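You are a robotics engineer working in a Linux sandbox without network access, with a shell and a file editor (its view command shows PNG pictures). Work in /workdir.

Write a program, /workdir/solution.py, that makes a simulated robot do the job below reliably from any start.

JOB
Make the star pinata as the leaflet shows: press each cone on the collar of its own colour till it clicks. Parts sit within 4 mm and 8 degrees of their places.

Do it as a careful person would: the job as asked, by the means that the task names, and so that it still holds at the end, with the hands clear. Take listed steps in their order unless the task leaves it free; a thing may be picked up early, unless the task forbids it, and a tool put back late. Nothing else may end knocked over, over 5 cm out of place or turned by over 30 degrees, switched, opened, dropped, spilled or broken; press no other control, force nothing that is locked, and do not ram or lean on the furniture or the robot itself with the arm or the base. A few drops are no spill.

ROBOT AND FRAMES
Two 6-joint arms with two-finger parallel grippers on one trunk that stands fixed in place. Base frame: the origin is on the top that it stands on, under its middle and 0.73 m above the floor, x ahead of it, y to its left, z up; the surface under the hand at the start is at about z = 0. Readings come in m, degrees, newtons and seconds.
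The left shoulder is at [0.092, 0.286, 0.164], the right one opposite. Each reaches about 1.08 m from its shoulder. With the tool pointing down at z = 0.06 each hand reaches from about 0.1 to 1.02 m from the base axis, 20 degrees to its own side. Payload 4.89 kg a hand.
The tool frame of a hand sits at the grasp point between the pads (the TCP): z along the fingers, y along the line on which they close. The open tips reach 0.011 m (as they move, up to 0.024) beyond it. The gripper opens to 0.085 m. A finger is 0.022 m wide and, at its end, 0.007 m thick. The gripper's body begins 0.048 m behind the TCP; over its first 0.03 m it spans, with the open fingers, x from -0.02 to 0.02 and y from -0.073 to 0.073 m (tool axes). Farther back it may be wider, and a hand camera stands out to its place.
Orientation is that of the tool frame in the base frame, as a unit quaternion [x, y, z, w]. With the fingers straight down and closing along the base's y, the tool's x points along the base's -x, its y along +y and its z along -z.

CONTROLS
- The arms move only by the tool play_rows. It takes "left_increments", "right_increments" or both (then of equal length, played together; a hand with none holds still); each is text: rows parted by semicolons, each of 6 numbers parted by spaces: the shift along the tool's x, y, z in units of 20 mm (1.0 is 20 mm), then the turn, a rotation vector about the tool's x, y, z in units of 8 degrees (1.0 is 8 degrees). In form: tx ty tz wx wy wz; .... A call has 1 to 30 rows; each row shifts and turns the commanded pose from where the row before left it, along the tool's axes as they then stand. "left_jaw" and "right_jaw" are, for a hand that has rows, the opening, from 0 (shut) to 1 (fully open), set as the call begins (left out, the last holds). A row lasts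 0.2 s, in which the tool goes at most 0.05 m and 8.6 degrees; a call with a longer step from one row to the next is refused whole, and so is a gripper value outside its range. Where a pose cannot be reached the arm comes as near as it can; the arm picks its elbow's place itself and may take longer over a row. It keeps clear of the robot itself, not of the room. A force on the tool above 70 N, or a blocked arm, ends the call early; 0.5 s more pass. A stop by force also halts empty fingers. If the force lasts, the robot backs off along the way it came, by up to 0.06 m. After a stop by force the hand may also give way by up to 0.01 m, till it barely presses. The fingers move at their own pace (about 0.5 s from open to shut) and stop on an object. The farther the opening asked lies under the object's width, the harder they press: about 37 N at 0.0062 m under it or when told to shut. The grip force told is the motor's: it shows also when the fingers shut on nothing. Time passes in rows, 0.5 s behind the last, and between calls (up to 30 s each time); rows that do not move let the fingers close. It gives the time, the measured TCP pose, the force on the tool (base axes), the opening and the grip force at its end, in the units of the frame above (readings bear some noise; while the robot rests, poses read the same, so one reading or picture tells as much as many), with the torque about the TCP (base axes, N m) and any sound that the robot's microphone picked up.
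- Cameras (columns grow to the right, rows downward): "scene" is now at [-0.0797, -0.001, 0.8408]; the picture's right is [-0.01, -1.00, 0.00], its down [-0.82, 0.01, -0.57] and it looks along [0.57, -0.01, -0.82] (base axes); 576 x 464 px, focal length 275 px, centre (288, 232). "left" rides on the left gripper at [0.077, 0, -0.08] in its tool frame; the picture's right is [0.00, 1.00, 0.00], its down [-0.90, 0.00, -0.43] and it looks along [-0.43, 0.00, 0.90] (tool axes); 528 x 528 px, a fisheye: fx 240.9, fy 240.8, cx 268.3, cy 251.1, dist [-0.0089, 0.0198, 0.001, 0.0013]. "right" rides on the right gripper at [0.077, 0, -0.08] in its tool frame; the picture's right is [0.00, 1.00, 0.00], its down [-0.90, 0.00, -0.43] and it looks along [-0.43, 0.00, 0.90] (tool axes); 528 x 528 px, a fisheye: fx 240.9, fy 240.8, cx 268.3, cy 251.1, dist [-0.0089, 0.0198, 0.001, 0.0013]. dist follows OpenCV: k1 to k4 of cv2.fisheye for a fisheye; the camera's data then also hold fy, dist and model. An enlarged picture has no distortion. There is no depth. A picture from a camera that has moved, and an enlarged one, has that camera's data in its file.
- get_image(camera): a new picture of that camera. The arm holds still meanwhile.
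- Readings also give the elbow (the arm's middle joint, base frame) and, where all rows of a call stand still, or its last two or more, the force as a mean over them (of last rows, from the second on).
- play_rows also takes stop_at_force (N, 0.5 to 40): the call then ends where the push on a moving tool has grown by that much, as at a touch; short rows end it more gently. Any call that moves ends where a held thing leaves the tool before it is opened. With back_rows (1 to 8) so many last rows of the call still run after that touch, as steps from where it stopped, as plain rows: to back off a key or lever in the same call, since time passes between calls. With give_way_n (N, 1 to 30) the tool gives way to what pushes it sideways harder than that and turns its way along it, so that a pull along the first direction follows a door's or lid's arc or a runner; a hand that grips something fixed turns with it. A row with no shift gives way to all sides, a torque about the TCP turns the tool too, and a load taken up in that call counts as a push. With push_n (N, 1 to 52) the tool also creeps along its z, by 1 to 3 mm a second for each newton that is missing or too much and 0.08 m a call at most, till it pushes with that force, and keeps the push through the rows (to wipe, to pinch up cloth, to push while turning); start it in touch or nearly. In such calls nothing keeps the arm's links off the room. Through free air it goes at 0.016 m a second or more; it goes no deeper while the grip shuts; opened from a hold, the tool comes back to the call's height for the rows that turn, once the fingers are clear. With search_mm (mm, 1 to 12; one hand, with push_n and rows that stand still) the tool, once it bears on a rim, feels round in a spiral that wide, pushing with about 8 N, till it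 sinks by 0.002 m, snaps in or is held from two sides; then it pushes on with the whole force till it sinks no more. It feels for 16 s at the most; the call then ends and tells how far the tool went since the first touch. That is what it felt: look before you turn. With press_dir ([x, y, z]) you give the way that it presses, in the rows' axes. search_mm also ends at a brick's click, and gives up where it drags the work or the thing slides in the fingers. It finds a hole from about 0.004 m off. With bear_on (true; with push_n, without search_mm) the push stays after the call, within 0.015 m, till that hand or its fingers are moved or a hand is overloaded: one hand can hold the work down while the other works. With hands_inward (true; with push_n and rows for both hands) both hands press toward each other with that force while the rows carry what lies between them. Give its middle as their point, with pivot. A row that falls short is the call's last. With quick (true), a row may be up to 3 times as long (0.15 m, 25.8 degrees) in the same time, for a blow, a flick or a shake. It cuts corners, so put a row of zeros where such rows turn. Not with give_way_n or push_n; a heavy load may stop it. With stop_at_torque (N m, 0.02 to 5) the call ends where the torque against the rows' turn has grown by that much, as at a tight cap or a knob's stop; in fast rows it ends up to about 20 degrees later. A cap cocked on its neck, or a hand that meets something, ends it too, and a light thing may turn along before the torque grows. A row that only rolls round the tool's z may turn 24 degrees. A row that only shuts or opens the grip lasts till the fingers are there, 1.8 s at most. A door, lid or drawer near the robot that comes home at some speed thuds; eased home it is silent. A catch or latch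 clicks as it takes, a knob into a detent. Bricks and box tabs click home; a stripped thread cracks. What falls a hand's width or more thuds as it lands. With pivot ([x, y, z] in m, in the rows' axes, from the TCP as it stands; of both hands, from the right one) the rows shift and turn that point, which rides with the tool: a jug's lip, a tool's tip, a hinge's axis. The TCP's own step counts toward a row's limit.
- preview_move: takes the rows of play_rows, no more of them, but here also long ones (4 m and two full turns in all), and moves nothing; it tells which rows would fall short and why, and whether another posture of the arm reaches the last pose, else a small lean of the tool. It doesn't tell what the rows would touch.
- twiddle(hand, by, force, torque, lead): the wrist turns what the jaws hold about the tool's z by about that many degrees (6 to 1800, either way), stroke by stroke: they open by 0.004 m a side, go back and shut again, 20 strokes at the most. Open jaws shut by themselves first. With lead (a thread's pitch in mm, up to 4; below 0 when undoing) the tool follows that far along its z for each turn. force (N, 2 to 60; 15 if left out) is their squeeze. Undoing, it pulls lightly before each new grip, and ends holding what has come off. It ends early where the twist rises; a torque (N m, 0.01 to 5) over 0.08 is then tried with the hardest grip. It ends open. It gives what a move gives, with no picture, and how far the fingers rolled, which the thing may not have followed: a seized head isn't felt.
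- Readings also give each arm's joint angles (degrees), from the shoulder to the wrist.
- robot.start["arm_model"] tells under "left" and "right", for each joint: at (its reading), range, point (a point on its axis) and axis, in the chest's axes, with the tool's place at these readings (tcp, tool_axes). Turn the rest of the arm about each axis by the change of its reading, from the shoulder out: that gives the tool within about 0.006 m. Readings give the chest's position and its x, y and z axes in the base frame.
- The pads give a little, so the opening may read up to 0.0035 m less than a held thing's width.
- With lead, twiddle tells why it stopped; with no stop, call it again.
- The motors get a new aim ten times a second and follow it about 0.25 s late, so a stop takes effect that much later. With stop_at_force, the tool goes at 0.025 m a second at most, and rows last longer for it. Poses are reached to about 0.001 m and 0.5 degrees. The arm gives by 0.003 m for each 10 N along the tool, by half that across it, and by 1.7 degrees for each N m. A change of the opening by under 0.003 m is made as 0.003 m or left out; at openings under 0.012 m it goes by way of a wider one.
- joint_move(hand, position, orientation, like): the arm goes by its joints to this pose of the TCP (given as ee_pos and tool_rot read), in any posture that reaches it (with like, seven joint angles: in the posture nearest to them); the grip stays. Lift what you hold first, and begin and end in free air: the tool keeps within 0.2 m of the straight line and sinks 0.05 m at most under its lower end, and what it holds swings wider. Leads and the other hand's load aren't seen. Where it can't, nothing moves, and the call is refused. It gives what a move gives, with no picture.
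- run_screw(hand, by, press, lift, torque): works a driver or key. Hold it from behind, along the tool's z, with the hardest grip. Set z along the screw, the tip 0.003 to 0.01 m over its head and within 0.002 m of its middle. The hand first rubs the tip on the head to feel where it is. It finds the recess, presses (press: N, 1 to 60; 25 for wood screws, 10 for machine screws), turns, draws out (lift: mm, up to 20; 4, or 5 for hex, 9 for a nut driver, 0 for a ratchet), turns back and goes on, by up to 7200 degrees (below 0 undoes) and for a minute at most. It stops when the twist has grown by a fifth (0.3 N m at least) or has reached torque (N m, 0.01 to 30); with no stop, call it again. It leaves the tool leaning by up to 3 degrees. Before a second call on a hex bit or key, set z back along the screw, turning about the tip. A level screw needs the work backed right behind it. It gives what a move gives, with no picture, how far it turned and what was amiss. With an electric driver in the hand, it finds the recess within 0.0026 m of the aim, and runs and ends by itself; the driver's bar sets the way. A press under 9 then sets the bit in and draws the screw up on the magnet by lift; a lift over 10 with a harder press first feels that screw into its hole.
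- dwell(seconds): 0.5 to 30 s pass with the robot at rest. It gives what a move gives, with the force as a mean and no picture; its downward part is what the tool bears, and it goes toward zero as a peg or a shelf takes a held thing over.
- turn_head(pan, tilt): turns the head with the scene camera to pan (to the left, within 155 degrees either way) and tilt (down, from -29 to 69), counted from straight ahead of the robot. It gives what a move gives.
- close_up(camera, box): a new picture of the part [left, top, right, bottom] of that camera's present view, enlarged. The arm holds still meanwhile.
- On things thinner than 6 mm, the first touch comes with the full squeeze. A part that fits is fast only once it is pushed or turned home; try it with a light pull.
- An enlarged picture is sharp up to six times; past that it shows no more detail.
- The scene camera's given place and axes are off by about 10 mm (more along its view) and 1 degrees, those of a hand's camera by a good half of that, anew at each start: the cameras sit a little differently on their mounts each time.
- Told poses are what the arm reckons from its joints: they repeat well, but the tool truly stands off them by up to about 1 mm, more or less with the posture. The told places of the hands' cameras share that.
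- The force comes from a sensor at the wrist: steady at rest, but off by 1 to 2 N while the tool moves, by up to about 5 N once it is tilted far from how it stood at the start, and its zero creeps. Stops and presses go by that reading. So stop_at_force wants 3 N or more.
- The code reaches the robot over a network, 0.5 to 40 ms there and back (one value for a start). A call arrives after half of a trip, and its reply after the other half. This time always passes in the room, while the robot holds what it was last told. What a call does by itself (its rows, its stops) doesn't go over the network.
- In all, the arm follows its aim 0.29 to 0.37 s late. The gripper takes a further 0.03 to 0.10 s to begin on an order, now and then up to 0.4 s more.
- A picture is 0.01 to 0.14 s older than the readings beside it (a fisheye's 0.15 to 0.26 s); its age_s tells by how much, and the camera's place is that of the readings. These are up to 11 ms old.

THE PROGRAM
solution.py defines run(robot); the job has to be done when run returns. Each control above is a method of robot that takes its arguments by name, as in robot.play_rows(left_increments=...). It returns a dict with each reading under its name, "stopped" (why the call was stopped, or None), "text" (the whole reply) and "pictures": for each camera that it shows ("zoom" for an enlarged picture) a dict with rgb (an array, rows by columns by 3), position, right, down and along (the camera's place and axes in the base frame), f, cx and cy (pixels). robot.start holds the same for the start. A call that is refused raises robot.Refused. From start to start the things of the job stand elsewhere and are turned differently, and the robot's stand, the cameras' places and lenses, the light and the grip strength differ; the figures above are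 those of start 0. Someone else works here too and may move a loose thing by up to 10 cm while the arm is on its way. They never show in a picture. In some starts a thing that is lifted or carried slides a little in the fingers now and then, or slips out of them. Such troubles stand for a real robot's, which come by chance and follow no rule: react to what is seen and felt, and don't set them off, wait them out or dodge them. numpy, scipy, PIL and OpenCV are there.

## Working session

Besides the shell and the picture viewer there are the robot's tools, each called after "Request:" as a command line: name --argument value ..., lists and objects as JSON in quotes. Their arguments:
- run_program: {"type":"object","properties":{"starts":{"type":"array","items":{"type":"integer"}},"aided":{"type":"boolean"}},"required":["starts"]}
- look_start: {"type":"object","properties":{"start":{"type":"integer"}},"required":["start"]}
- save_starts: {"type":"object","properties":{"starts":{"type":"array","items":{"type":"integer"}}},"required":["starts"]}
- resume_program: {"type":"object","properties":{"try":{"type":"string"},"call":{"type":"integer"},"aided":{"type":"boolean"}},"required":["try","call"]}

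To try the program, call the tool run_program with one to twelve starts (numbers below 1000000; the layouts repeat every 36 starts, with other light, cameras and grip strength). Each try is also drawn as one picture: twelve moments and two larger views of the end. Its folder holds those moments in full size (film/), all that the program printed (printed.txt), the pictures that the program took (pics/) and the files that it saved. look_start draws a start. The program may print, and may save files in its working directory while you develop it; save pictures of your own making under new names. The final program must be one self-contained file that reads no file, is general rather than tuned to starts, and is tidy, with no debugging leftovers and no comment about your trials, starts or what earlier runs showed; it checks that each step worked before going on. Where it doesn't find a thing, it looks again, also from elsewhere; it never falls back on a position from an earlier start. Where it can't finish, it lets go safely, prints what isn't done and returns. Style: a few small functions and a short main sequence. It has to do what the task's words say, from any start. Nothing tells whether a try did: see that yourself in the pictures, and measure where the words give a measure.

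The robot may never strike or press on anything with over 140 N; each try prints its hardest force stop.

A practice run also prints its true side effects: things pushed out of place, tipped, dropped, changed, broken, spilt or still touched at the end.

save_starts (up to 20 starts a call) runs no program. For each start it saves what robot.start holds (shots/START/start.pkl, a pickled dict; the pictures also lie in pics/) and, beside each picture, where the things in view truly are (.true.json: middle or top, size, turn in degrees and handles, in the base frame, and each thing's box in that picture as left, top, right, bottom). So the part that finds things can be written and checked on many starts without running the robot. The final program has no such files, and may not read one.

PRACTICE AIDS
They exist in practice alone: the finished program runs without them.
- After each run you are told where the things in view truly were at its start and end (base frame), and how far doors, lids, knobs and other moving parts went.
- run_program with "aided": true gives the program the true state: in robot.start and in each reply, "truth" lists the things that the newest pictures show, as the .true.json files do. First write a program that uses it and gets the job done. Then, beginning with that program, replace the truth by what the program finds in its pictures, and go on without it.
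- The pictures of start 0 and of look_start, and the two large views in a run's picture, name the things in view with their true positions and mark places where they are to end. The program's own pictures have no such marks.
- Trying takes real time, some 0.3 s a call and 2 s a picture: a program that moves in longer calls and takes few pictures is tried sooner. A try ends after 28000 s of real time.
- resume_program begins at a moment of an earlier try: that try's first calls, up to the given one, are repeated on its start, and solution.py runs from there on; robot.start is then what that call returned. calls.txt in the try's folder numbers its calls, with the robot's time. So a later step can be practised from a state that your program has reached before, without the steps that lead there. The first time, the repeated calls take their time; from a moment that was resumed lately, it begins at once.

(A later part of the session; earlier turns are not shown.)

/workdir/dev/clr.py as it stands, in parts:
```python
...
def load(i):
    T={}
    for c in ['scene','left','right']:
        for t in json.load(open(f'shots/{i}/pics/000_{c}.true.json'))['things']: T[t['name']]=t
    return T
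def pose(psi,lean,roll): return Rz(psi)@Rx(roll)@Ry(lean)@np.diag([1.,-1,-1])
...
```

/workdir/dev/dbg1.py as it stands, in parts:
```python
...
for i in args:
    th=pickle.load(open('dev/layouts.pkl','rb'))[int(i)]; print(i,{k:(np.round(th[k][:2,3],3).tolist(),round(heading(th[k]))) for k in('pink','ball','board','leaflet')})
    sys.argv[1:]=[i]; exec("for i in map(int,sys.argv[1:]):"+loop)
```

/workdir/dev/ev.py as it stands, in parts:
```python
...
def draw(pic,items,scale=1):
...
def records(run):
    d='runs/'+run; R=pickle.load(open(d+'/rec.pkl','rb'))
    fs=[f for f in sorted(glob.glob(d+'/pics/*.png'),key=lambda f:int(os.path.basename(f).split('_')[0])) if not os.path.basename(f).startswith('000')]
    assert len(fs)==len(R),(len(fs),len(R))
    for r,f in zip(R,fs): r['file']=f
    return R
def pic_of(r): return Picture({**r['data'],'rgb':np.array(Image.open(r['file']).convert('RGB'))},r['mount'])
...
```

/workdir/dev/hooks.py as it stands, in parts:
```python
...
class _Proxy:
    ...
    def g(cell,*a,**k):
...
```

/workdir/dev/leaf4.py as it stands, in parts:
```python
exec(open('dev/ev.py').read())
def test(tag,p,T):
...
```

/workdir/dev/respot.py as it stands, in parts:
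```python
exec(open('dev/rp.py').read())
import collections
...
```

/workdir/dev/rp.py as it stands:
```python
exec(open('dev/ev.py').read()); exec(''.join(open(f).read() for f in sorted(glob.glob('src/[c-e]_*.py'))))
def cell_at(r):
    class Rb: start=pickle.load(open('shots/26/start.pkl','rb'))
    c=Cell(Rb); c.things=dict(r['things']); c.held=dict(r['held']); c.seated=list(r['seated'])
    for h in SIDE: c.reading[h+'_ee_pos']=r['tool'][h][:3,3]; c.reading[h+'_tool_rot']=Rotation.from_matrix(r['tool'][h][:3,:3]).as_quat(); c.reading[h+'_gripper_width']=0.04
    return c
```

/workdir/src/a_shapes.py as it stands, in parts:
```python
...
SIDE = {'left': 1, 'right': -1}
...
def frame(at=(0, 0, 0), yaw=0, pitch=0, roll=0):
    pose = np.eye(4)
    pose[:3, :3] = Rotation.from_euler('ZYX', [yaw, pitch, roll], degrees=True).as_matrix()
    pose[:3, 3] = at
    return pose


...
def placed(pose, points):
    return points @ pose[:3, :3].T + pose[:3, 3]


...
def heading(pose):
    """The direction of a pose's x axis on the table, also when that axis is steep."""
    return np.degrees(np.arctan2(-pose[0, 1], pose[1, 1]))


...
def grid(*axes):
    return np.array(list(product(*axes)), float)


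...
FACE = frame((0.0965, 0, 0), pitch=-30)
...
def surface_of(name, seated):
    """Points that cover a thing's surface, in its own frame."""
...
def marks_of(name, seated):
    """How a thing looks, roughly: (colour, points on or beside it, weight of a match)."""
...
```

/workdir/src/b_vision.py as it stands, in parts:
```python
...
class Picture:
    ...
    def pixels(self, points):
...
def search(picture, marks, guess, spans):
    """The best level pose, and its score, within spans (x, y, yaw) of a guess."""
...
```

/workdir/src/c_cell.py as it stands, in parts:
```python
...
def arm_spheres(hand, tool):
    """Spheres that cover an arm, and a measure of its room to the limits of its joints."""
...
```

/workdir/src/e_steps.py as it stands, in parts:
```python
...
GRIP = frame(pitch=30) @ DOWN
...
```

Request:
run_program --starts '[17,53,37,38,9,25,13,28,8,14,11,30]' --aided true

```text
start 17: the program ran to its end; ended at 897 s after 481 calls; force stops 0; side effects: none; picture: runs/024_start17/film.png
truly, at the start (base frame, m): pinata ball middle [0.441, -0.071, 0.068], turned -147.0 degrees; red cone middle [0.565, -0.341, 0.037], turned 90.0 degrees; yellow cone middle [0.655, 0.245, 0.037], turned 90.0 degrees; blue cone middle [0.475, 0.245, 0.037], turned 90.0 degrees; orange cone middle [0.565, 0.245, 0.037], turned 90.0 degrees; green cone middle [0.655, -0.341, 0.037], turned 90.0 degrees; purple cone middle [0.475, -0.341, 0.037], turned 90.0 degrees; pink cone middle [0.579, 0.005, 0.027], turned 101.0 degrees; pinata board middle [0.535, -0.048, 0.019], turned 90.0 degrees
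truly, at the end (base frame, m): pinata ball middle [0.607, -0.046, 0.068], turned 30.0 degrees; red cone middle [0.731, 0.027, 0.067], turned -59.0 degrees; yellow cone middle [0.606, 0.097, 0.067], turned -180.0 degrees; blue cone middle [0.482, 0.025, 0.067], turned -119.0 degrees; orange cone middle [0.483, -0.119, 0.067], turned -60.0 degrees; green cone middle [0.608, -0.19, 0.067], turned 0.0 degrees; purple cone middle [0.732, -0.118, 0.067], turned 61.0 degrees; pink cone middle [0.607, -0.046, 0.196], turned 117.0 degrees; pinata board middle [0.535, -0.048, 0.019], turned 90.0 degrees; coconut bar middle [0.56, -0.741, 0.009], turned 5.0 degrees
Trouble: the left hand met something
Trouble: the left hand met something
Trouble: the red cone does not sit right
The star is complete.

start 53: the program ran to its end; ended at 944 s after 476 calls; force stops 0; side effects: pinata leaflet is still touched; picture: runs/024_start53/film.png
truly, at the start (base frame, m): pinata ball middle [0.441, -0.071, 0.068], turned -147.0 degrees; red cone middle [0.565, -0.341, 0.037], turned 90.0 degrees; yellow cone middle [0.655, 0.245, 0.037], turned 90.0 degrees; blue cone middle [0.475, 0.245, 0.037], turned 90.0 degrees; orange cone middle [0.565, 0.245, 0.037], turned 90.0 degrees; green cone middle [0.655, -0.341, 0.037], turned 90.0 degrees; purple cone middle [0.475, -0.341, 0.037], turned 90.0 degrees; pink cone middle [0.579, 0.005, 0.027], turned 101.0 degrees; pinata board middle [0.535, -0.048, 0.019], turned 90.0 degrees
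truly, at the end (base frame, m): pinata ball middle [0.606, -0.042, 0.068], turned 30.0 degrees; red cone middle [0.731, 0.03, 0.067], turned 120.0 degrees; yellow cone middle [0.606, 0.101, 0.067], turned -180.0 degrees; blue cone middle [0.482, 0.029, 0.067], turned -119.0 degrees; orange cone middle [0.482, -0.114, 0.067], turned -60.0 degrees; green cone middle [0.606, -0.186, 0.067], turned 0.0 degrees; purple cone middle [0.731, -0.114, 0.067], turned 60.0 degrees; pink cone middle [0.606, -0.042, 0.196], turned 129.0 degrees; pinata board middle [0.535, -0.043, 0.019], turned 90.0 degrees; coconut bar middle [0.56, -0.741, 0.009], turned 5.0 degrees
Trouble: the left hand met something
Trouble: the left hand did not get there (stopped in row 8 (right hand): the held thing left the tool; the commanded pose is now the measured one)
Trouble: the leaflet did not follow
Trouble: the leaflet did not follow
Trouble: the leaflet did not follow
Trouble: the leaflet did not follow
Not done: the leaflet is not back in its place.
The star is complete.

start 37: the program ran to its end; ended at 778 s after 406 calls; force stops 0; side effects: none; picture: runs/024_start37/film.png
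truly, at the start (base frame, m): pinata ball middle [0.46, 0.116, 0.068], turned 77.0 degrees; red cone middle [0.565, -0.241, 0.037], turned 90.0 degrees; yellow cone middle [0.655, 0.345, 0.037], turned 90.0 degrees; blue cone middle [0.475, 0.345, 0.037], turned 90.0 degrees; orange cone middle [0.565, 0.345, 0.037], turned 90.0 degrees; green cone middle [0.655, -0.241, 0.037], turned 90.0 degrees; purple cone middle [0.475, -0.241, 0.037], turned 90.0 degrees; pink cone middle [0.7, 0.202, 0.023], turned -18.0 degrees; pinata board middle [0.535, 0.052, 0.019], turned 90.0 degrees; pinata leaflet middle [0.221, 0.118, 0.133], turned 94.0 degrees
truly, at the end (base frame, m): pinata ball middle [0.611, 0.052, 0.068], turned 30.0 degrees; red cone middle [0.736, 0.123, 0.067], turned 120.0 degrees; yellow cone middle [0.612, 0.196, 0.067], turned 180.0 degrees; blue cone middle [0.487, 0.125, 0.067], turned -120.0 degrees; orange cone middle [0.486, -0.019, 0.067], turned -60.0 degrees; green cone middle [0.61, -0.091, 0.067], turned 0.0 degrees; purple cone middle [0.735, -0.02, 0.067], turned 60.0 degrees; pink cone middle [0.357, 0.518, 0.017], turned 27.0 degrees; coconut bar middle [0.56, -0.641, 0.009], turned 5.0 degrees; milk fudge middle [0.42, -0.651, 0.009], turned -4.0 degrees; pinata board middle [0.535, 0.052, 0.019], turned 90.0 degrees; pinata leaflet middle [0.22, 0.117, 0.133], turned 94.0 degrees
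truly, parts that move: pink gift box right inner wall turns from 90 (shut) to 0 (open) degrees: 0 at the start, 0 to 0 on the way, 0 at the end; pink gift box right wall top turns from 90 (shut) to 0 (open) degrees: 0 at the start, 0 to 0 on the way, 0 at the end
Trouble: the pink cone is not in the hand as it should be
Trouble: the pink one is not in sight
Trouble: the right hand has no clear way
Trouble: the right hand has no clear way
Trouble: the right hand has no clear way
Trouble: the leaflet did not follow
Not done: pink

start 38: the program ran to its end; ended at 848 s after 440 calls; force stops 0; side effects: none; picture: runs/024_start38/film.png
truly, at the start (base frame, m): pinata ball middle [0.461, 0.046, 0.068], turned -90.0 degrees; red cone middle [0.565, -0.241, 0.037], turned 90.0 degrees; yellow cone middle [0.655, 0.345, 0.037], turned 90.0 degrees; blue cone middle [0.475, 0.345, 0.037], turned 90.0 degrees; orange cone middle [0.565, 0.345, 0.037], turned 90.0 degrees; green cone middle [0.655, -0.241, 0.037], turned 90.0 degrees; purple cone middle [0.475, -0.241, 0.037], turned 90.0 degrees; pink cone middle [0.569, 0.21, 0.027], turned -173.0 degrees; pinata board middle [0.535, 0.052, 0.019], turned 90.0 degrees; pinata leaflet middle [0.215, 0.119, 0.133], turned 93.0 degrees
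truly, at the end (base frame, m): pinata ball middle [0.61, 0.052, 0.068], turned 30.0 degrees; red cone middle [0.734, 0.125, 0.067], turned 120.0 degrees; yellow cone middle [0.609, 0.196, 0.067], turned -180.0 degrees; blue cone middle [0.485, 0.123, 0.067], turned -120.0 degrees; orange cone middle [0.486, -0.02, 0.067], turned -60.0 degrees; green cone middle [0.611, -0.091, 0.067], turned 0.0 degrees; purple cone middle [0.735, -0.019, 0.067], turned 60.0 degrees; pink cone middle [0.61, 0.052, 0.196], turned -179.0 degrees; coconut bar middle [0.56, -0.641, 0.009], turned 5.0 degrees; pinata board middle [0.535, 0.052, 0.019], turned 90.0 degrees; milk fudge middle [0.42, -0.651, 0.009], turned -4.0 degrees; pinata leaflet middle [0.228, 0.128, 0.133], turned 90.0 degrees
truly, parts that move: pink gift box right inner wall turns from 90 (shut) to 0 (open) degrees: 0 at the start, 0 to 0 on the way, 0 at the end; pink gift box right wall top turns from 90 (shut) to 0 (open) degrees: 0 at the start, 0 to 0 on the way, 0 at the end
solution.py:64: RuntimeWarning: invalid value encountered in arccos
  return norm(a[:3, 3] - b[:3, 3]), np.degrees(np.arccos(min(1, a[:3, 0] @ b[:3, 0])))
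Trouble: the left hand did not get there (stopped in row 7 (left hand): the held thing left the tool; the commanded pose is now the measured one)
The star is complete.

start 9: the program ran to its end; ended at 826 s after 440 calls; force stops 0; side effects: none; picture: runs/024_start9/film.png
truly, at the start (base frame, m): pinata ball middle [0.621, -0.083, 0.068], turned -113.0 degrees; red cone middle [0.565, -0.341, 0.037], turned 90.0 degrees; yellow cone middle [0.655, 0.246, 0.037], turned 90.0 degrees; blue cone middle [0.475, 0.246, 0.037], turned 90.0 degrees; orange cone middle [0.565, 0.246, 0.037], turned 90.0 degrees; green cone middle [0.655, -0.341, 0.037], turned 90.0 degrees; purple cone middle [0.475, -0.341, 0.037], turned 90.0 degrees; pink cone middle [0.555, 0.092, 0.027], turned -44.0 degrees; pinata board middle [0.535, -0.048, 0.019], turned 90.0 degrees
truly, at the end (base frame, m): pinata ball middle [0.609, -0.043, 0.068], turned 30.0 degrees; red cone middle [0.733, 0.03, 0.067], turned -60.0 degrees; yellow cone middle [0.608, 0.101, 0.067], turned 0.0 degrees; blue cone middle [0.484, 0.028, 0.067], turned 60.0 degrees; orange cone middle [0.485, -0.116, 0.067], turned 120.0 degrees; green cone middle [0.61, -0.187, 0.067], turned -180.0 degrees; purple cone middle [0.734, -0.114, 0.067], turned 60.0 degrees; pink cone middle [0.609, -0.043, 0.196], turned 166.0 degrees; pinata board middle [0.535, -0.048, 0.019], turned 90.0 degrees; coconut bar middle [0.56, -0.741, 0.009], turned 5.0 degrees
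The star is complete.

start 25: the program ran to its end; ended at 809 s after 424 calls; force stops 0; side effects: none; picture: runs/024_start25/film.png
truly, at the start (base frame, m): pinata ball middle [0.516, 0.023, 0.068], turned -2.0 degrees; red cone middle [0.515, -0.241, 0.037], turned 90.0 degrees; yellow cone middle [0.605, 0.345, 0.037], turned 90.0 degrees; blue cone middle [0.425, 0.345, 0.037], turned 90.0 degrees; orange cone middle [0.515, 0.345, 0.037], turned 90.0 degrees; green cone middle [0.605, -0.241, 0.037], turned 90.0 degrees; purple cone middle [0.425, -0.241, 0.037], turned 90.0 degrees; pink cone middle [0.613, 0.168, 0.027], turned -45.0 degrees; pinata board middle [0.485, 0.052, 0.019], turned 90.0 degrees
truly, at the end (base frame, m): pinata ball middle [0.558, 0.054, 0.068], turned 30.0 degrees; red cone middle [0.683, 0.125, 0.067], turned 119.0 degrees; yellow cone middle [0.559, 0.198, 0.067], turned 0.0 degrees; blue cone middle [0.434, 0.127, 0.067], turned -120.0 degrees; orange cone middle [0.433, -0.016, 0.067], turned 120.0 degrees; green cone middle [0.557, -0.089, 0.067], turned 180.0 degrees; purple cone middle [0.682, -0.018, 0.067], turned -120.0 degrees; pink cone middle [0.558, 0.054, 0.196], turned 135.0 degrees; coconut bar middle [0.51, -0.641, 0.009], turned 5.0 degrees; milk fudge middle [0.37, -0.651, 0.009], turned -4.0 degrees; pinata board middle [0.485, 0.052, 0.019], turned 90.0 degrees; pink gift box right inner wall middle [0.48, -0.718, 0.001], turned to 0.0 degrees (shut 90.0, open 0.0); pink gift box right wall top middle [0.48, -0.746, 0.001], turned to 0.0 degrees (shut 90.0, open 0.0)
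truly, parts that move: pink gift box right inner wall turns from 90 (shut) to 0 (open) degrees: 0 at the start, 0 to 0 on the way, 0 at the end; pink gift box right wall top turns from 90 (shut) to 0 (open) degrees: 0 at the start, 0 to 0 on the way, 0 at the end
The star is complete.

start 13: the program ran to its end; ended at 935 s after 462 calls; force stops 0; side effects: none; picture: runs/024_start13/film.png
truly, at the start (base frame, m): pinata ball middle [0.429, -0.042, 0.068], turned -9.0 degrees; red cone middle [0.515, -0.291, 0.037], turned 90.0 degrees; yellow cone middle [0.605, 0.295, 0.037], turned 90.0 degrees; blue cone middle [0.425, 0.295, 0.037], turned 90.0 degrees; orange cone middle [0.515, 0.295, 0.037], turned 90.0 degrees; green cone middle [0.605, -0.291, 0.037], turned 90.0 degrees; purple cone middle [0.425, -0.291, 0.037], turned 90.0 degrees; pink cone middle [0.324, 0.139, 0.024], turned 31.0 degrees; pinata board middle [0.485, 0.002, 0.019], turned 90.0 degrees
truly, at the end (base frame, m): pinata ball middle [0.562, 0.028, 0.068], turned 29.0 degrees; red cone middle [0.687, 0.098, 0.067], turned -61.0 degrees; yellow cone middle [0.564, 0.171, 0.067], turned 179.0 degrees; blue cone middle [0.438, 0.101, 0.067], turned -121.0 degrees; orange cone middle [0.436, -0.042, 0.067], turned -61.0 degrees; green cone middle [0.56, -0.116, 0.067], turned 179.0 degrees; purple cone middle [0.685, -0.046, 0.067], turned -121.0 degrees; pink cone middle [0.562, 0.028, 0.196], turned -100.0 degrees; pinata board middle [0.488, 0.027, 0.019], turned 91.0 degrees; coconut bar middle [0.51, -0.691, 0.009], turned 5.0 degrees; milk fudge middle [0.37, -0.701, 0.009], turned -4.0 degrees; pinata leaflet middle [0.17, 0.036, 0.133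], turned 89.0 degrees
Trouble: the leaflet did not follow
Trouble: the leaflet did not follow
Trouble: the leaflet did not follow
Trouble: the left hand did not get there (stopped in row 7 (left hand): the held thing left the tool; the commanded pose is now the measured one)
Trouble: the leaflet did not follow
Trouble: the leaflet did not follow
Trouble: the leaflet did not follow
Trouble: the leaflet did not follow
Not done: the leaflet is not back in its place.
The star is complete.

start 28: the program ran to its end; ended at 640 s after 342 calls; force stops 0; side effects: none; picture: runs/024_start28/film.png
truly, at the start (base frame, m): pinata ball middle [0.466, 0.041, 0.068], turned 36.0 degrees; red cone middle [0.515, -0.291, 0.037], turned 90.0 degrees; yellow cone middle [0.605, 0.295, 0.037], turned 90.0 degrees; blue cone middle [0.425, 0.295, 0.037], turned 90.0 degrees; orange cone middle [0.515, 0.295, 0.037], turned 90.0 degrees; green cone middle [0.605, -0.291, 0.037], turned 90.0 degrees; purple cone middle [0.425, -0.291, 0.037], turned 90.0 degrees; pink cone middle [0.314, 0.155, 0.03], turned -150.0 degrees; pinata board middle [0.485, 0.002, 0.019], turned 90.0 degrees
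truly, at the end (base frame, m): pinata ball middle [0.558, 0.004, 0.068], turned 29.0 degrees; red cone middle [0.684, 0.075, 0.067], turned 119.0 degrees; yellow cone middle [0.56, 0.148, 0.067], turned 180.0 degrees; blue cone middle [0.435, 0.077, 0.067], turned -106.0 degrees; orange cone middle [0.433, -0.067, 0.067], turned -60.0 degrees; green cone middle [0.557, -0.14, 0.067], turned -1.0 degrees; purple cone middle [0.682, -0.069, 0.067], turned 59.0 degrees; pink cone middle [0.558, 0.004, 0.196], turned 81.0 degrees; coconut bar middle [0.51, -0.691, 0.009], turned 5.0 degrees; milk fudge middle [0.37, -0.701, 0.009], turned -4.0 degrees
The star is complete.

start 8: the program ran to its end; ended at 882 s after 445 calls; force stops 0; side effects: none; picture: runs/024_start8/film.png
truly, at the start (base frame, m): pinata ball middle [0.519, -0.045, 0.068], turned 68.0 degrees; red cone middle [0.565, -0.241, 0.037], turned 90.0 degrees; yellow cone middle [0.655, 0.345, 0.037], turned 90.0 degrees; blue cone middle [0.475, 0.345, 0.037], turned 90.0 degrees; orange cone middle [0.565, 0.345, 0.037], turned 90.0 degrees; green cone middle [0.655, -0.241, 0.037], turned 90.0 degrees; purple cone middle [0.475, -0.241, 0.037], turned 90.0 degrees; pink cone middle [0.689, 0.209, 0.025], turned 175.0 degrees; pinata board middle [0.535, 0.052, 0.019], turned 90.0 degrees; pinata leaflet middle [0.199, 0.03, 0.133], turned 102.0 degrees
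truly, at the end (base frame, m): pinata ball middle [0.61, 0.052, 0.068], turned 29.0 degrees; red cone middle [0.736, 0.122, 0.067], turned 119.0 degrees; yellow cone middle [0.612, 0.196, 0.067], turned 179.0 degrees; blue cone middle [0.487, 0.126, 0.067], turned 59.0 degrees; orange cone middle [0.484, -0.018, 0.067], turned -61.0 degrees; green cone middle [0.607, -0.092, 0.067], turned 179.0 degrees; purple cone middle [0.733, -0.022, 0.067], turned -121.0 degrees; pink cone middle [0.61, 0.052, 0.196], turned -152.0 degrees; coconut bar middle [0.56, -0.641, 0.009], turned 5.0 degrees; milk fudge middle [0.42, -0.651, 0.009], turned -4.0 degrees; pinata board middle [0.535, 0.052, 0.019], turned 90.0 degrees; pink gift box right inner wall middle [0.53, -0.718, 0.001], turned to 0.0 degrees (shut 90.0, open 0.0)
truly, parts that move: pink gift box right inner wall turns from 90 (shut) to 0 (open) degrees: 0 at the start, 0 to 0 on the way, 0 at the end; pink gift box right wall top turns from 90 (shut) to 0 (open) degrees: 0 at the start, 0 to 0 on the way, 0 at the end
Trouble: the leaflet did not follow
Trouble: the leaflet did not follow
Trouble: the leaflet did not follow
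Trouble: the leaflet did not follow
Not done: the leaflet is not back in its place.
The star is complete.

start 14: the program ran to its end; ended at 917 s after 459 calls; force stops 0; side effects: none; picture: runs/024_start14/film.png
truly, at the start (base frame, m): pinata ball middle [0.435, 0.043, 0.068], turned -126.0 degrees; red cone middle [0.565, -0.241, 0.037], turned 90.0 degrees; yellow cone middle [0.655, 0.346, 0.037], turned 90.0 degrees; blue cone middle [0.475, 0.346, 0.037], turned 90.0 degrees; orange cone middle [0.565, 0.346, 0.037], turned 90.0 degrees; green cone middle [0.655, -0.241, 0.037], turned 90.0 degrees; purple cone middle [0.475, -0.241, 0.037], turned 90.0 degrees; pink cone middle [0.396, 0.207, 0.027], turned -95.0 degrees; pinata board middle [0.535, 0.052, 0.019], turned 90.0 degrees; pinata leaflet middle [0.174, 0.039, 0.133], turned 87.0 degrees
truly, at the end (base frame, m): pinata ball middle [0.61, 0.052, 0.068], turned 29.0 degrees; red cone middle [0.736, 0.123, 0.067], turned -61.0 degrees; yellow cone middle [0.612, 0.196, 0.067], turned -1.0 degrees; blue cone middle [0.487, 0.125, 0.067], turned 59.0 degrees; orange cone middle [0.485, -0.019, 0.067], turned 119.0 degrees; green cone middle [0.609, -0.092, 0.067], turned 179.0 degrees; purple cone middle [0.734, -0.021, 0.067], turned -121.0 degrees; pink cone middle [0.61, 0.052, 0.196], turned -175.0 degrees; coconut bar middle [0.56, -0.641, 0.009], turned 5.0 degrees; pinata board middle [0.536, 0.052, 0.019], turned 90.0 degrees; pink gift box right inner wall middle [0.53, -0.718, 0.001], turned to 0.0 degrees (shut 90.0, open 0.0)
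truly, parts that move: pink gift box right inner wall turns from 90 (shut) to 0 (open) degrees: 0 at the start, 0 to 0 on the way, 0 at the end; pink gift box right wall top turns from 90 (shut) to 0 (open) degrees: 0 at the start, 0 to 0 on the way, 0 at the end
Trouble: the leaflet did not follow
Trouble: the left hand did not get there (stopped in row 6 (left hand): the held thing left the tool; the commanded pose is now the measured one)
Trouble: the left hand did not get there (stopped in row 9 (left hand): the held thing left the tool; the commanded pose is now the measured one)
The star is complete.

start 11: the program ran to its end; ended at 865 s after 441 calls; force stops 0; side effects: pinata leaflet is still touched; picture: runs/024_start11/film.png
truly, at the start (base frame, m): pinata ball middle [0.522, 0.011, 0.068], turned -111.0 degrees; red cone middle [0.565, -0.341, 0.037], turned 90.0 degrees; yellow cone middle [0.655, 0.245, 0.037], turned 90.0 degrees; blue cone middle [0.475, 0.245, 0.037], turned 90.0 degrees; orange cone middle [0.565, 0.245, 0.037], turned 90.0 degrees; green cone middle [0.655, -0.341, 0.037], turned 90.0 degrees; purple cone middle [0.475, -0.341, 0.037], turned 90.0 degrees; pink cone middle [0.37, 0.309, 0.023], turned 153.0 degrees; pinata board middle [0.535, -0.048, 0.019], turned 90.0 degrees
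truly, at the end (base frame, m): pinata ball middle [0.61, -0.047, 0.068], turned 30.0 degrees; red cone middle [0.734, 0.025, 0.067], turned 120.0 degrees; yellow cone middle [0.61, 0.097, 0.067], turned -180.0 degrees; blue cone middle [0.485, 0.025, 0.067], turned -93.0 degrees; orange cone middle [0.486, -0.119, 0.067], turned -60.0 degrees; green cone middle [0.61, -0.191, 0.067], turned 0.0 degrees; purple cone middle [0.735, -0.119, 0.067], turned 60.0 degrees; pink cone middle [0.61, -0.047, 0.196], turned 135.0 degrees; pinata leaflet middle [0.193, 0.015, 0.135], turned 94.0 degrees
Trouble: the right hand did not get there (out of reach)
Trouble: the right hand did not get there (out of reach)
Trouble: the right hand did not get there (out of reach)
Trouble: the right hand did not get there (out of reach)
Not done: the leaflet is not back in its place.
The star is complete.

start 30: the program ran to its end; ended at 750 s after 400 calls; force stops 0; side effects: none; picture: runs/024_start30/film.png
truly, at the start (base frame, m): pinata ball middle [0.636, -0.054, 0.068], turned 25.0 degrees; red cone middle [0.565, -0.291, 0.037], turned 90.0 degrees; yellow cone middle [0.655, 0.295, 0.037], turned 90.0 degrees; blue cone middle [0.475, 0.295, 0.037], turned 90.0 degrees; orange cone middle [0.565, 0.295, 0.037], turned 90.0 degrees; green cone middle [0.655, -0.291, 0.037], turned 90.0 degrees; purple cone middle [0.475, -0.291, 0.037], turned 90.0 degrees; pink cone middle [0.651, 0.155, 0.027], turned -40.0 degrees; pinata board middle [0.535, 0.002, 0.019], turned 90.0 degrees
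truly, at the end (base frame, m): pinata ball middle [0.612, 0.004, 0.068], turned 29.0 degrees; red cone middle [0.738, 0.074, 0.067], turned -61.0 degrees; yellow cone middle [0.614, 0.148, 0.067], turned -1.0 degrees; blue cone middle [0.488, 0.077, 0.067], turned -119.0 degrees; orange cone middle [0.487, -0.066, 0.067], turned 119.0 degrees; green cone middle [0.61, -0.14, 0.067], turned 179.0 degrees; purple cone middle [0.736, -0.069, 0.067], turned -121.0 degrees; pink cone middle [0.612, 0.004, 0.196], turned 129.0 degrees; coconut bar middle [0.56, -0.691, 0.009], turned 5.0 degrees; milk fudge middle [0.42, -0.701, 0.009], turned -4.0 degrees
The star is complete.
```

```bash
cd /workdir; for s in 53 13 8 14 11 37; do echo "== $s"; grep -A2 'leaflet' runs/024_start$s/debug.txt | grep -v '^--\|grasp\|fit_cone\|pick_up\|hold_ball\|turn_ball\|survey\|calibrate\|recover\|board' | cut -c1-130 | head -24; done
```

```text
== 53
    0   spot p0 get_ready leaflet [] (178,30,0) -3 
   50   spot p9 get_ready leaflet [] (172,18,0) -3 
   50   spot p10 place_leaflet leaflet [] (172,18,0) -3 
   50 carry_leaflet #21
   66   squeeze 2.0>2.8@37
   83   spot p11 place_leaflet leaflet [] (187,0,0) -0 
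  801   spot p72 place_leaflet leaflet [] (193,0,0) -0 
  801 carry_leaflet #418
  817   squeeze 2.0>2.8@37
  835   spot p73 place_leaflet leaflet [] (193,21,0) -10 
  837   spot p74 place_leaflet leaflet [] (196,21,0) -9 
  837 carry_leaflet #433
  853   squeeze 2.0>2.8@36
  871   spot p75 place_leaflet leaflet [] (196,33,0) -7 
  874   spot p76 place_leaflet leaflet [] (199,24,0) -9 
  874 carry_leaflet #448
  889   squeeze 2.0>2.8@36
  908   spot p77 place_leaflet leaflet [] (190,21,0) -7 
  910   spot p78 place_leaflet leaflet [] (190,21,0) -7 
  910 carry_leaflet #463
  926   squeeze 2.0>2.8@36
  944   spot p79 place_leaflet leaflet [] (193,30,0) -7 
  944 END calls 476 pictures 80 real 1248
== 13
    0   spot p0 get_ready leaflet [] (187,39,0) -0 
   51   spot p10 get_ready leaflet [] (163,42,0) 3 
   51   spot p11 place_leaflet leaflet [] (169,39,0) 2 
   51 carry_leaflet #22
   67   squeeze 2.0>2.7@24
   85   spot p12 place_leaflet leaflet [] (196,48,0) -3 
   85   spot p13 place_leaflet leaflet [] (196,45,0) -3 
   85 carry_leaflet #36
  102   squeeze 2.0>3.0@24
  121   spot p14 place_leaflet leaflet [] (199,45,0) -3 
  121   spot p15 place_leaflet leaflet [] (187,-12,0) 2 
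  121 carry_leaflet #50
  138   squeeze 2.0>3.0@24
  155   spot p16 place_leaflet leaflet [] (199,48,0) -2 
  158   spot p17 place_leaflet leaflet [] (193,39,0) -2 
  158 carry_leaflet #65
  173   squeeze 2.0>2.7@24
  176   TROUBLE in carry_leaflet the left hand did not get there (stopped in row 7 (left hand): the held thing left the tool; the 
  805   spot p68 place_leaflet leaflet [] (196,-12,0) -0 
  805 carry_leaflet #407
  820   squeeze 2.0>2.7@24
  838   spot p69 place_leaflet leaflet [] (184,48,0) -2 err(11.0,-6.0) yaw -0.5
  838   spot p70 place_leaflet leaflet [] (184,51,0) -2 err(11.0,-3.0) yaw -0.5
  838 carry_leaflet #421
== 8
    0   spot p0 get_ready leaflet [] (208,45,0) 12 err(9.0,15.0) yaw 0.0
   50   spot p9 get_ready leaflet [] (211,30,0) 12 err(11.0,0.0) yaw 0.0
   50   spot p10 place_leaflet leaflet [] (211,30,0) 12 err(11.0,0.0) yaw 0.0
   50 carry_leaflet #21
   67   squeeze 2.0>2.7@27
   85   spot p11 place_leaflet leaflet [] (190,0,0) -2 
  743   spot p62 place_leaflet leaflet [] (193,0,0) -0 
  743 carry_leaflet #390
  759   squeeze 2.0>2.7@28
  778   spot p63 place_leaflet leaflet [] (220,12,0) 7 
  778   spot p64 place_leaflet leaflet [] (223,15,0) 9 
  778 carry_leaflet #404
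  794   squeeze 2.0>2.7@28
  812   spot p65 place_leaflet leaflet [] (223,15,0) 7 
  812   spot p66 place_leaflet leaflet [] (223,15,0) 7 
  812 carry_leaflet #418
  829   squeeze 2.0>2.7@28
  847   spot p67 place_leaflet leaflet [] (220,12,0) 6 
  847   spot p68 place_leaflet leaflet [] (220,12,0) 6 
  847 carry_leaflet #432
  864   squeeze 2.0>2.7@28
  882   spot p69 place_leaflet leaflet [] (220,12,0) 6 
  882 END calls 445 pictures 70 real 1212
== 14
    0   spot p0 get_ready leaflet [] (166,60,0) -4 err(-8.0,21.0) yaw -1.5
   51   spot p9 get_ready leaflet [] (184,48,0) -4 err(10.0,9.0) yaw -1.5
   51   spot p10 place_leaflet leaflet [] (184,51,0) -3 err(10.0,12.0) yaw 0.0
   51 carry_leaflet #21
   67   squeeze 2.0>2.7@33
   86   spot p11 place_leaflet leaflet [] (193,48,0) 2 
   89   spot p12 place_leaflet leaflet [] (196,-6,0) -0 
  884   spot p75 place_leaflet leaflet [] (196,51,0) -0 
  884 carry_leaflet #446
  900   squeeze 2.0>2.7@33
  917   spot p76 place_leaflet leaflet [] (187,51,0) 2 
  917 END calls 459 pictures 77 real 1280
== 11
    0   spot p0 get_ready leaflet [] (211,33,0) 6 
   50   spot p9 get_ready leaflet [] (196,27,0) 4 
   50   spot p10 place_leaflet leaflet [] (196,27,0) 4 
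   50 carry_leaflet #21
   66   squeeze 2.0>3.1@31
   84   spot p11 place_leaflet leaflet [] (190,0,0) -0 
  744   spot p66 place_leaflet leaflet [] (190,0,0) -0 
  744 carry_leaflet #398
  760   squeeze 2.0>2.9@31
  763   TROUBLE in carry_leaflet the right hand did not get there (out of reach)
  778   spot p67 place_leaflet leaflet [] (196,9,0) 3 
  778 carry_leaflet #410
  778    #411 None {'hardest press of base, trunk or arm so far': '32 N'}
  797   TROUBLE in carry_leaflet the right hand did not get there (out of reach)
  811   spot p68 place_leaflet leaflet [] (199,9,0) 3 
  811 carry_leaflet #422
  811    #423 None {'hardest press of base, trunk or arm so far': '34 N'}
  831   TROUBLE in carry_leaflet the right hand did not get there (out of reach)
  846   spot p69 place_leaflet leaflet [] (196,9,0) 3 
  846 carry_leaflet #434
  846    #435 None {'hardest press of base, trunk or arm so far': '34 N'}
  865   TROUBLE in carry_leaflet the right hand did not get there (out of reach)
  865 END calls 441 pictures 70 real 1191
== 37
    0   spot p0 get_ready leaflet [] (232,135,0) 4 err(11.0,17.0) yaw 0.5
   51   spot p9 get_ready leaflet [] (226,120,0) 4 err(5.0,2.0) yaw 0.5
   51   spot p10 place_leaflet leaflet [] (226,120,0) 4 err(5.0,2.0) yaw 0.5
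   51 carry_leaflet #21
   68   squeeze 2.0>3.3@23
   88   spot p11 place_leaflet leaflet [] (193,12,0) -0 
  709   spot p76 place_leaflet leaflet [] (163,6,0) -6 
  709 carry_leaflet #380
  730   squeeze 2.0>2.9@23
  751   spot p77 place_leaflet leaflet [] (238,75,0) -2 
  754   spot p78 place_leaflet leaflet [] (238,75,0) -2 err(7.0,2.0) yaw 0.5
  754 carry_leaflet #395
  764   squeeze 2.0>2.9@22
  778   spot p79 place_leaflet leaflet [] (226,120,0) 4 err(6.0,3.0) yaw 0.5
  778 END calls 406 pictures 80 real 1082
```

```bash
cd /workdir && cat > dev/leaf2.py <<'EOF'
exec(open('dev/ev.py').read())
ims=[]
for a in sys.argv[1:]:
    run,k=a.split(':'); r=records(run)[int(k)]
    p=pic_of(r); pose,sc=search(p,marks_of('leaflet',()),frame((0.2,0,0)),(0.1,0.24,24))
    im=draw(p,[('leaflet',pose,())],2)[400:860,250:900].copy()
    for q in p.pixels(placed(pose@FACE,grid([0],[-.21,.21],[0,.303]))): cv2.circle(im,(int(q[0]*2-250),int(q[1]*2-400)),4,(255,255,0),1)
    cv2.putText(im,'%s %.2f'%(a,sc),(5,30),0,1,(255,255,0),2); ims.append(im)
W=np.vstack([np.hstack(ims[i:i+3]) for i in range(0,len(ims),3)]); Image.fromarray(W).save('m.png')
EOF
python3 dev/leaf2.py 024_start53:{9,73,79} 024_start13:{12,15} 024_start8:69 024_start11:{9,66,69}
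```

```text
(no output)
```

View /workdir/m.png

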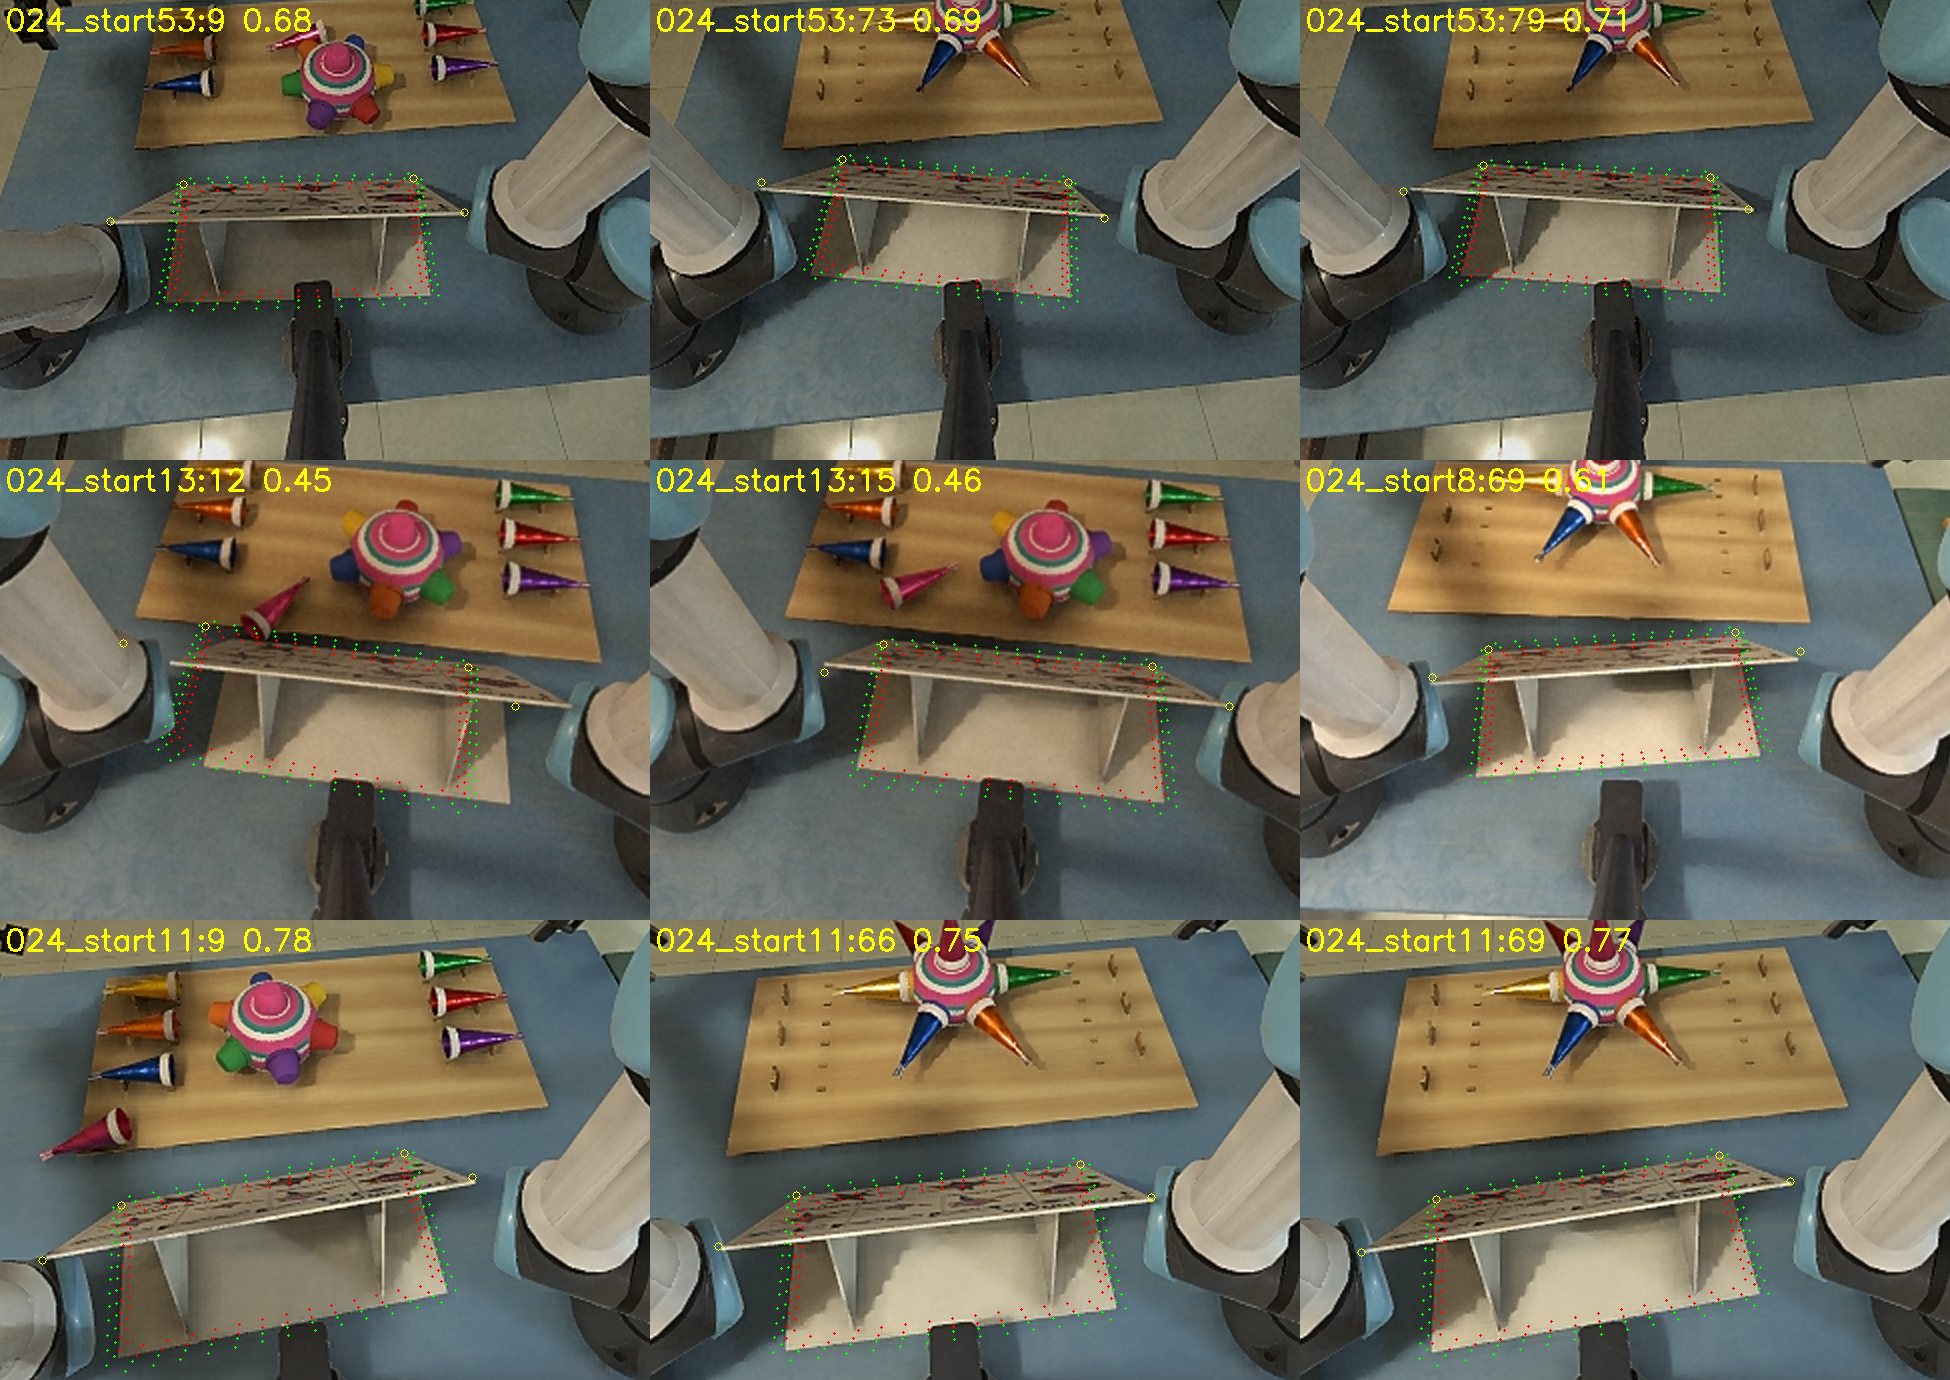

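```bash
cd /workdir && cat > dev/leaf5.py <<'EOF'
exec(open('dev/rp.py').read())
L=pickle.load(open('dev/layouts.pkl','rb'))
def gap(board,leaf):
    w=np.r_[board,0.068]+[0.075,0,0]; out=[]
    for hand,side in SIDE.items():
        out.append([round(1000*(cdist(a[:,:3],placed(leaf,surface_of('leaflet',()))).min(1)-a[:,3]).min()) for a in [arm_spheres(hand,frame(w+[x,y*side,z],90*side)@GRIP)[0] for x,y,z in ((0.045,0.28,-0.03),(0,0.1,0),(0,0.2,0))]])
    return out
for b in ((0.535,0.052),(0.535,0.103),(0.535,-0.048),(0.485,0.052)):
    print(b)
    for x in (0.165,0.19,0.215): print('  ',x,*[str(gap(b,frame((x,y,0)))).replace(' ','') for y in (-0.03,0,0.03,0.06)])
for i in range(36):
    l=L[i]['leaflet']; g=gap(L[i]['board'][:2,3],l); print(i,(1000*l[:2,3]).round().astype(int),round(heading(l)),(1000*L[i]['board'][:2,3]).round().astype(int),min(g[0]),min(g[1]),end=' | ' if i%3<2 else '\n')
EOF
python3 dev/leaf5.py; grep -n 'turn_ball\|hold_ball\|put_aside\|survey board\|TROUBLE\|hardest' runs/024_start13/debug.txt | head -8;  python3 - <<'EOF'
import pickle
R=pickle.load(open('/workdir/runs/024_start13/rec.pkl','rb')); last=None
for i,r in enumerate(R):
    t=r['truth'].get('board')
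    if t and t['centre']!=last: last=t['centre']; print(i,r['who'],r['call'],last,t['yaw'])
EOF
```

```text
(0.535, 0.052)
   0.165 [[68,53,61],[0,-6,-6]] [[38,23,31],[30,19,23]] [[8,-6,1],[60,47,53]] [[-20,-34,-28],[89,76,83]]
   0.19 [[71,58,63],[1,6,4]] [[41,30,34],[31,27,30]] [[12,4,4],[61,53,58]] [[-18,-14,-23],[91,81,87]]
   0.215 [[75,67,69],[9,25,20]] [[45,41,41],[36,42,41]] [[15,20,15],[65,64,66]] [[-14,8,-5],[94,89,93]]
(0.535, 0.103)
   0.165 [[71,58,65],[-4,-9,-8]] [[42,28,36],[26,15,21]] [[13,-2,6],[56,43,50]] [[-17,-31,-24],[86,72,80]]
   0.19 [[75,60,68],[-3,7,6]] [[46,31,38],[27,26,29]] [[18,3,9],[56,50,56]] [[-12,-20,-20],[86,77,84]]
   0.215 [[80,68,72],[7,26,22]] [[50,41,43],[33,40,41]] [[22,18,15],[61,60,65]] [[-8,2,-10],[90,84,91]]
(0.535, -0.048)
   0.165 [[60,47,53],[8,-6,1]] [[30,19,23],[37,23,31]] [[0,-7,-6],[67,53,61]] [[-29,-24,-34],[97,83,91]]
   0.19 [[61,53,58],[11,4,4]] [[31,27,30],[41,30,33]] [[1,6,4],[71,58,63]] [[-28,-4,-14],[101,87,93]]
   0.215 [[65,64,67],[15,20,15]] [[36,42,41],[44,41,41]] [[9,25,20],[74,66,69]] [[-13,18,8],[104,93,97]]
(0.485, 0.052)
   0.165 [[68,55,61],[0,2,-3]] [[38,25,31],[30,25,25]] [[9,-3,1],[59,52,55]] [[-20,-26,-27],[89,80,84]]
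   0.19 [[71,62,64],[2,18,11]] [[41,35,35],[31,37,35]] [[12,11,7],[61,61,62]] [[-17,-4,-18],[91,87,90]]
   0.215 [[75,73,71],[13,38,31]] [[46,50,44],[39,53,50]] [[16,31,20],[67,74,73]] [[-12,20,3],[95,98,99]]
0 [183  -3] -6 [535 -48] 32 27 | 1 [221 118] 4 [535  52] -45 144 | 2 [215 119] 3 [535  52] -44 143
3 [164 -59] 2 [535 -48] 77 -30 | 4 [212  22] -2 [535  52] 22 54 | 5 [202  10] 3 [535   2] 24 46
6 [203 110] -8 [535  52] -24 136 | 7 [186   3] -9 [535  52] 35 31 | 8 [199  30] 12 [535  52] 9 67
9 [204  68] -7 [535 -48] -7 101 | 10 [183 -19] 3 [535  52] 46 10 | 11 [192  20] 4 [535 -48] 9 52
12 [176 -28] -4 [485   2] 57 2 | 13 [171   6] 2 [485   2] 21 34 | 14 [174  39] -3 [535  52] -8 59
15 [173  12] 0 [535 -48] 10 37 | 16 [179  33] -2 [485   2] 2 60 | 17 [173  17] -3 [535 -48] 9 43
18 [170  16] -3 [535  52] 9 36 | 19 [202  83] 11 [535 -48] -41 119 | 20 [205 -11] 8 [535  52] 46 29
21 [179  57] 3 [535 -48] -28 81 | 22 [200  -6] -2 [535  52] 41 26 | 23 [197  -4] 6 [535  52] 36 30
24 [201   5] 3 [535  52] 28 37 | 25 [173 -41] 2 [485  52] 67 -12 | 26 [200  -2] 2 [535  52] 35 30
27 [190  84] -4 [535  52] -43 105 | 28 [164  -4] 0 [485   2] 29 20 | 29 [210 102] 0 [535 103] -43 120
30 [187  20] 2 [535   2] 10 46 | 31 [203  21] -2 [535  52] 19 49 | 32 [ 186 -134] 1 [485   2] 159 -42
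33 [217 -14] -5 [535  52] 59 24 | 34 [174 -32] -3 [535 -48] 51 -6 | 35 [203 -16] 10 [535 -48] 47 31
46:  176   TROUBLE in carry_leaflet the left hand did not get there (stopped in row 7 (left hand): the held thing left the tool; the commanded pose is now the measured one)
56:  196 put_aside left #81
57:  212 hold_ball right blue #86
58:  212 turn_ball right #86
92:  310 hold_ball right yellow #139
93:  310 turn_ball right #139
128:  410 hold_ball right orange #192
129:  410 turn_ball right #192
0 get_ready 1 [0.485, 0.002, 0.019] 90.0
31 pick_up 169 [0.488, 0.027, 0.019] 91.0
```

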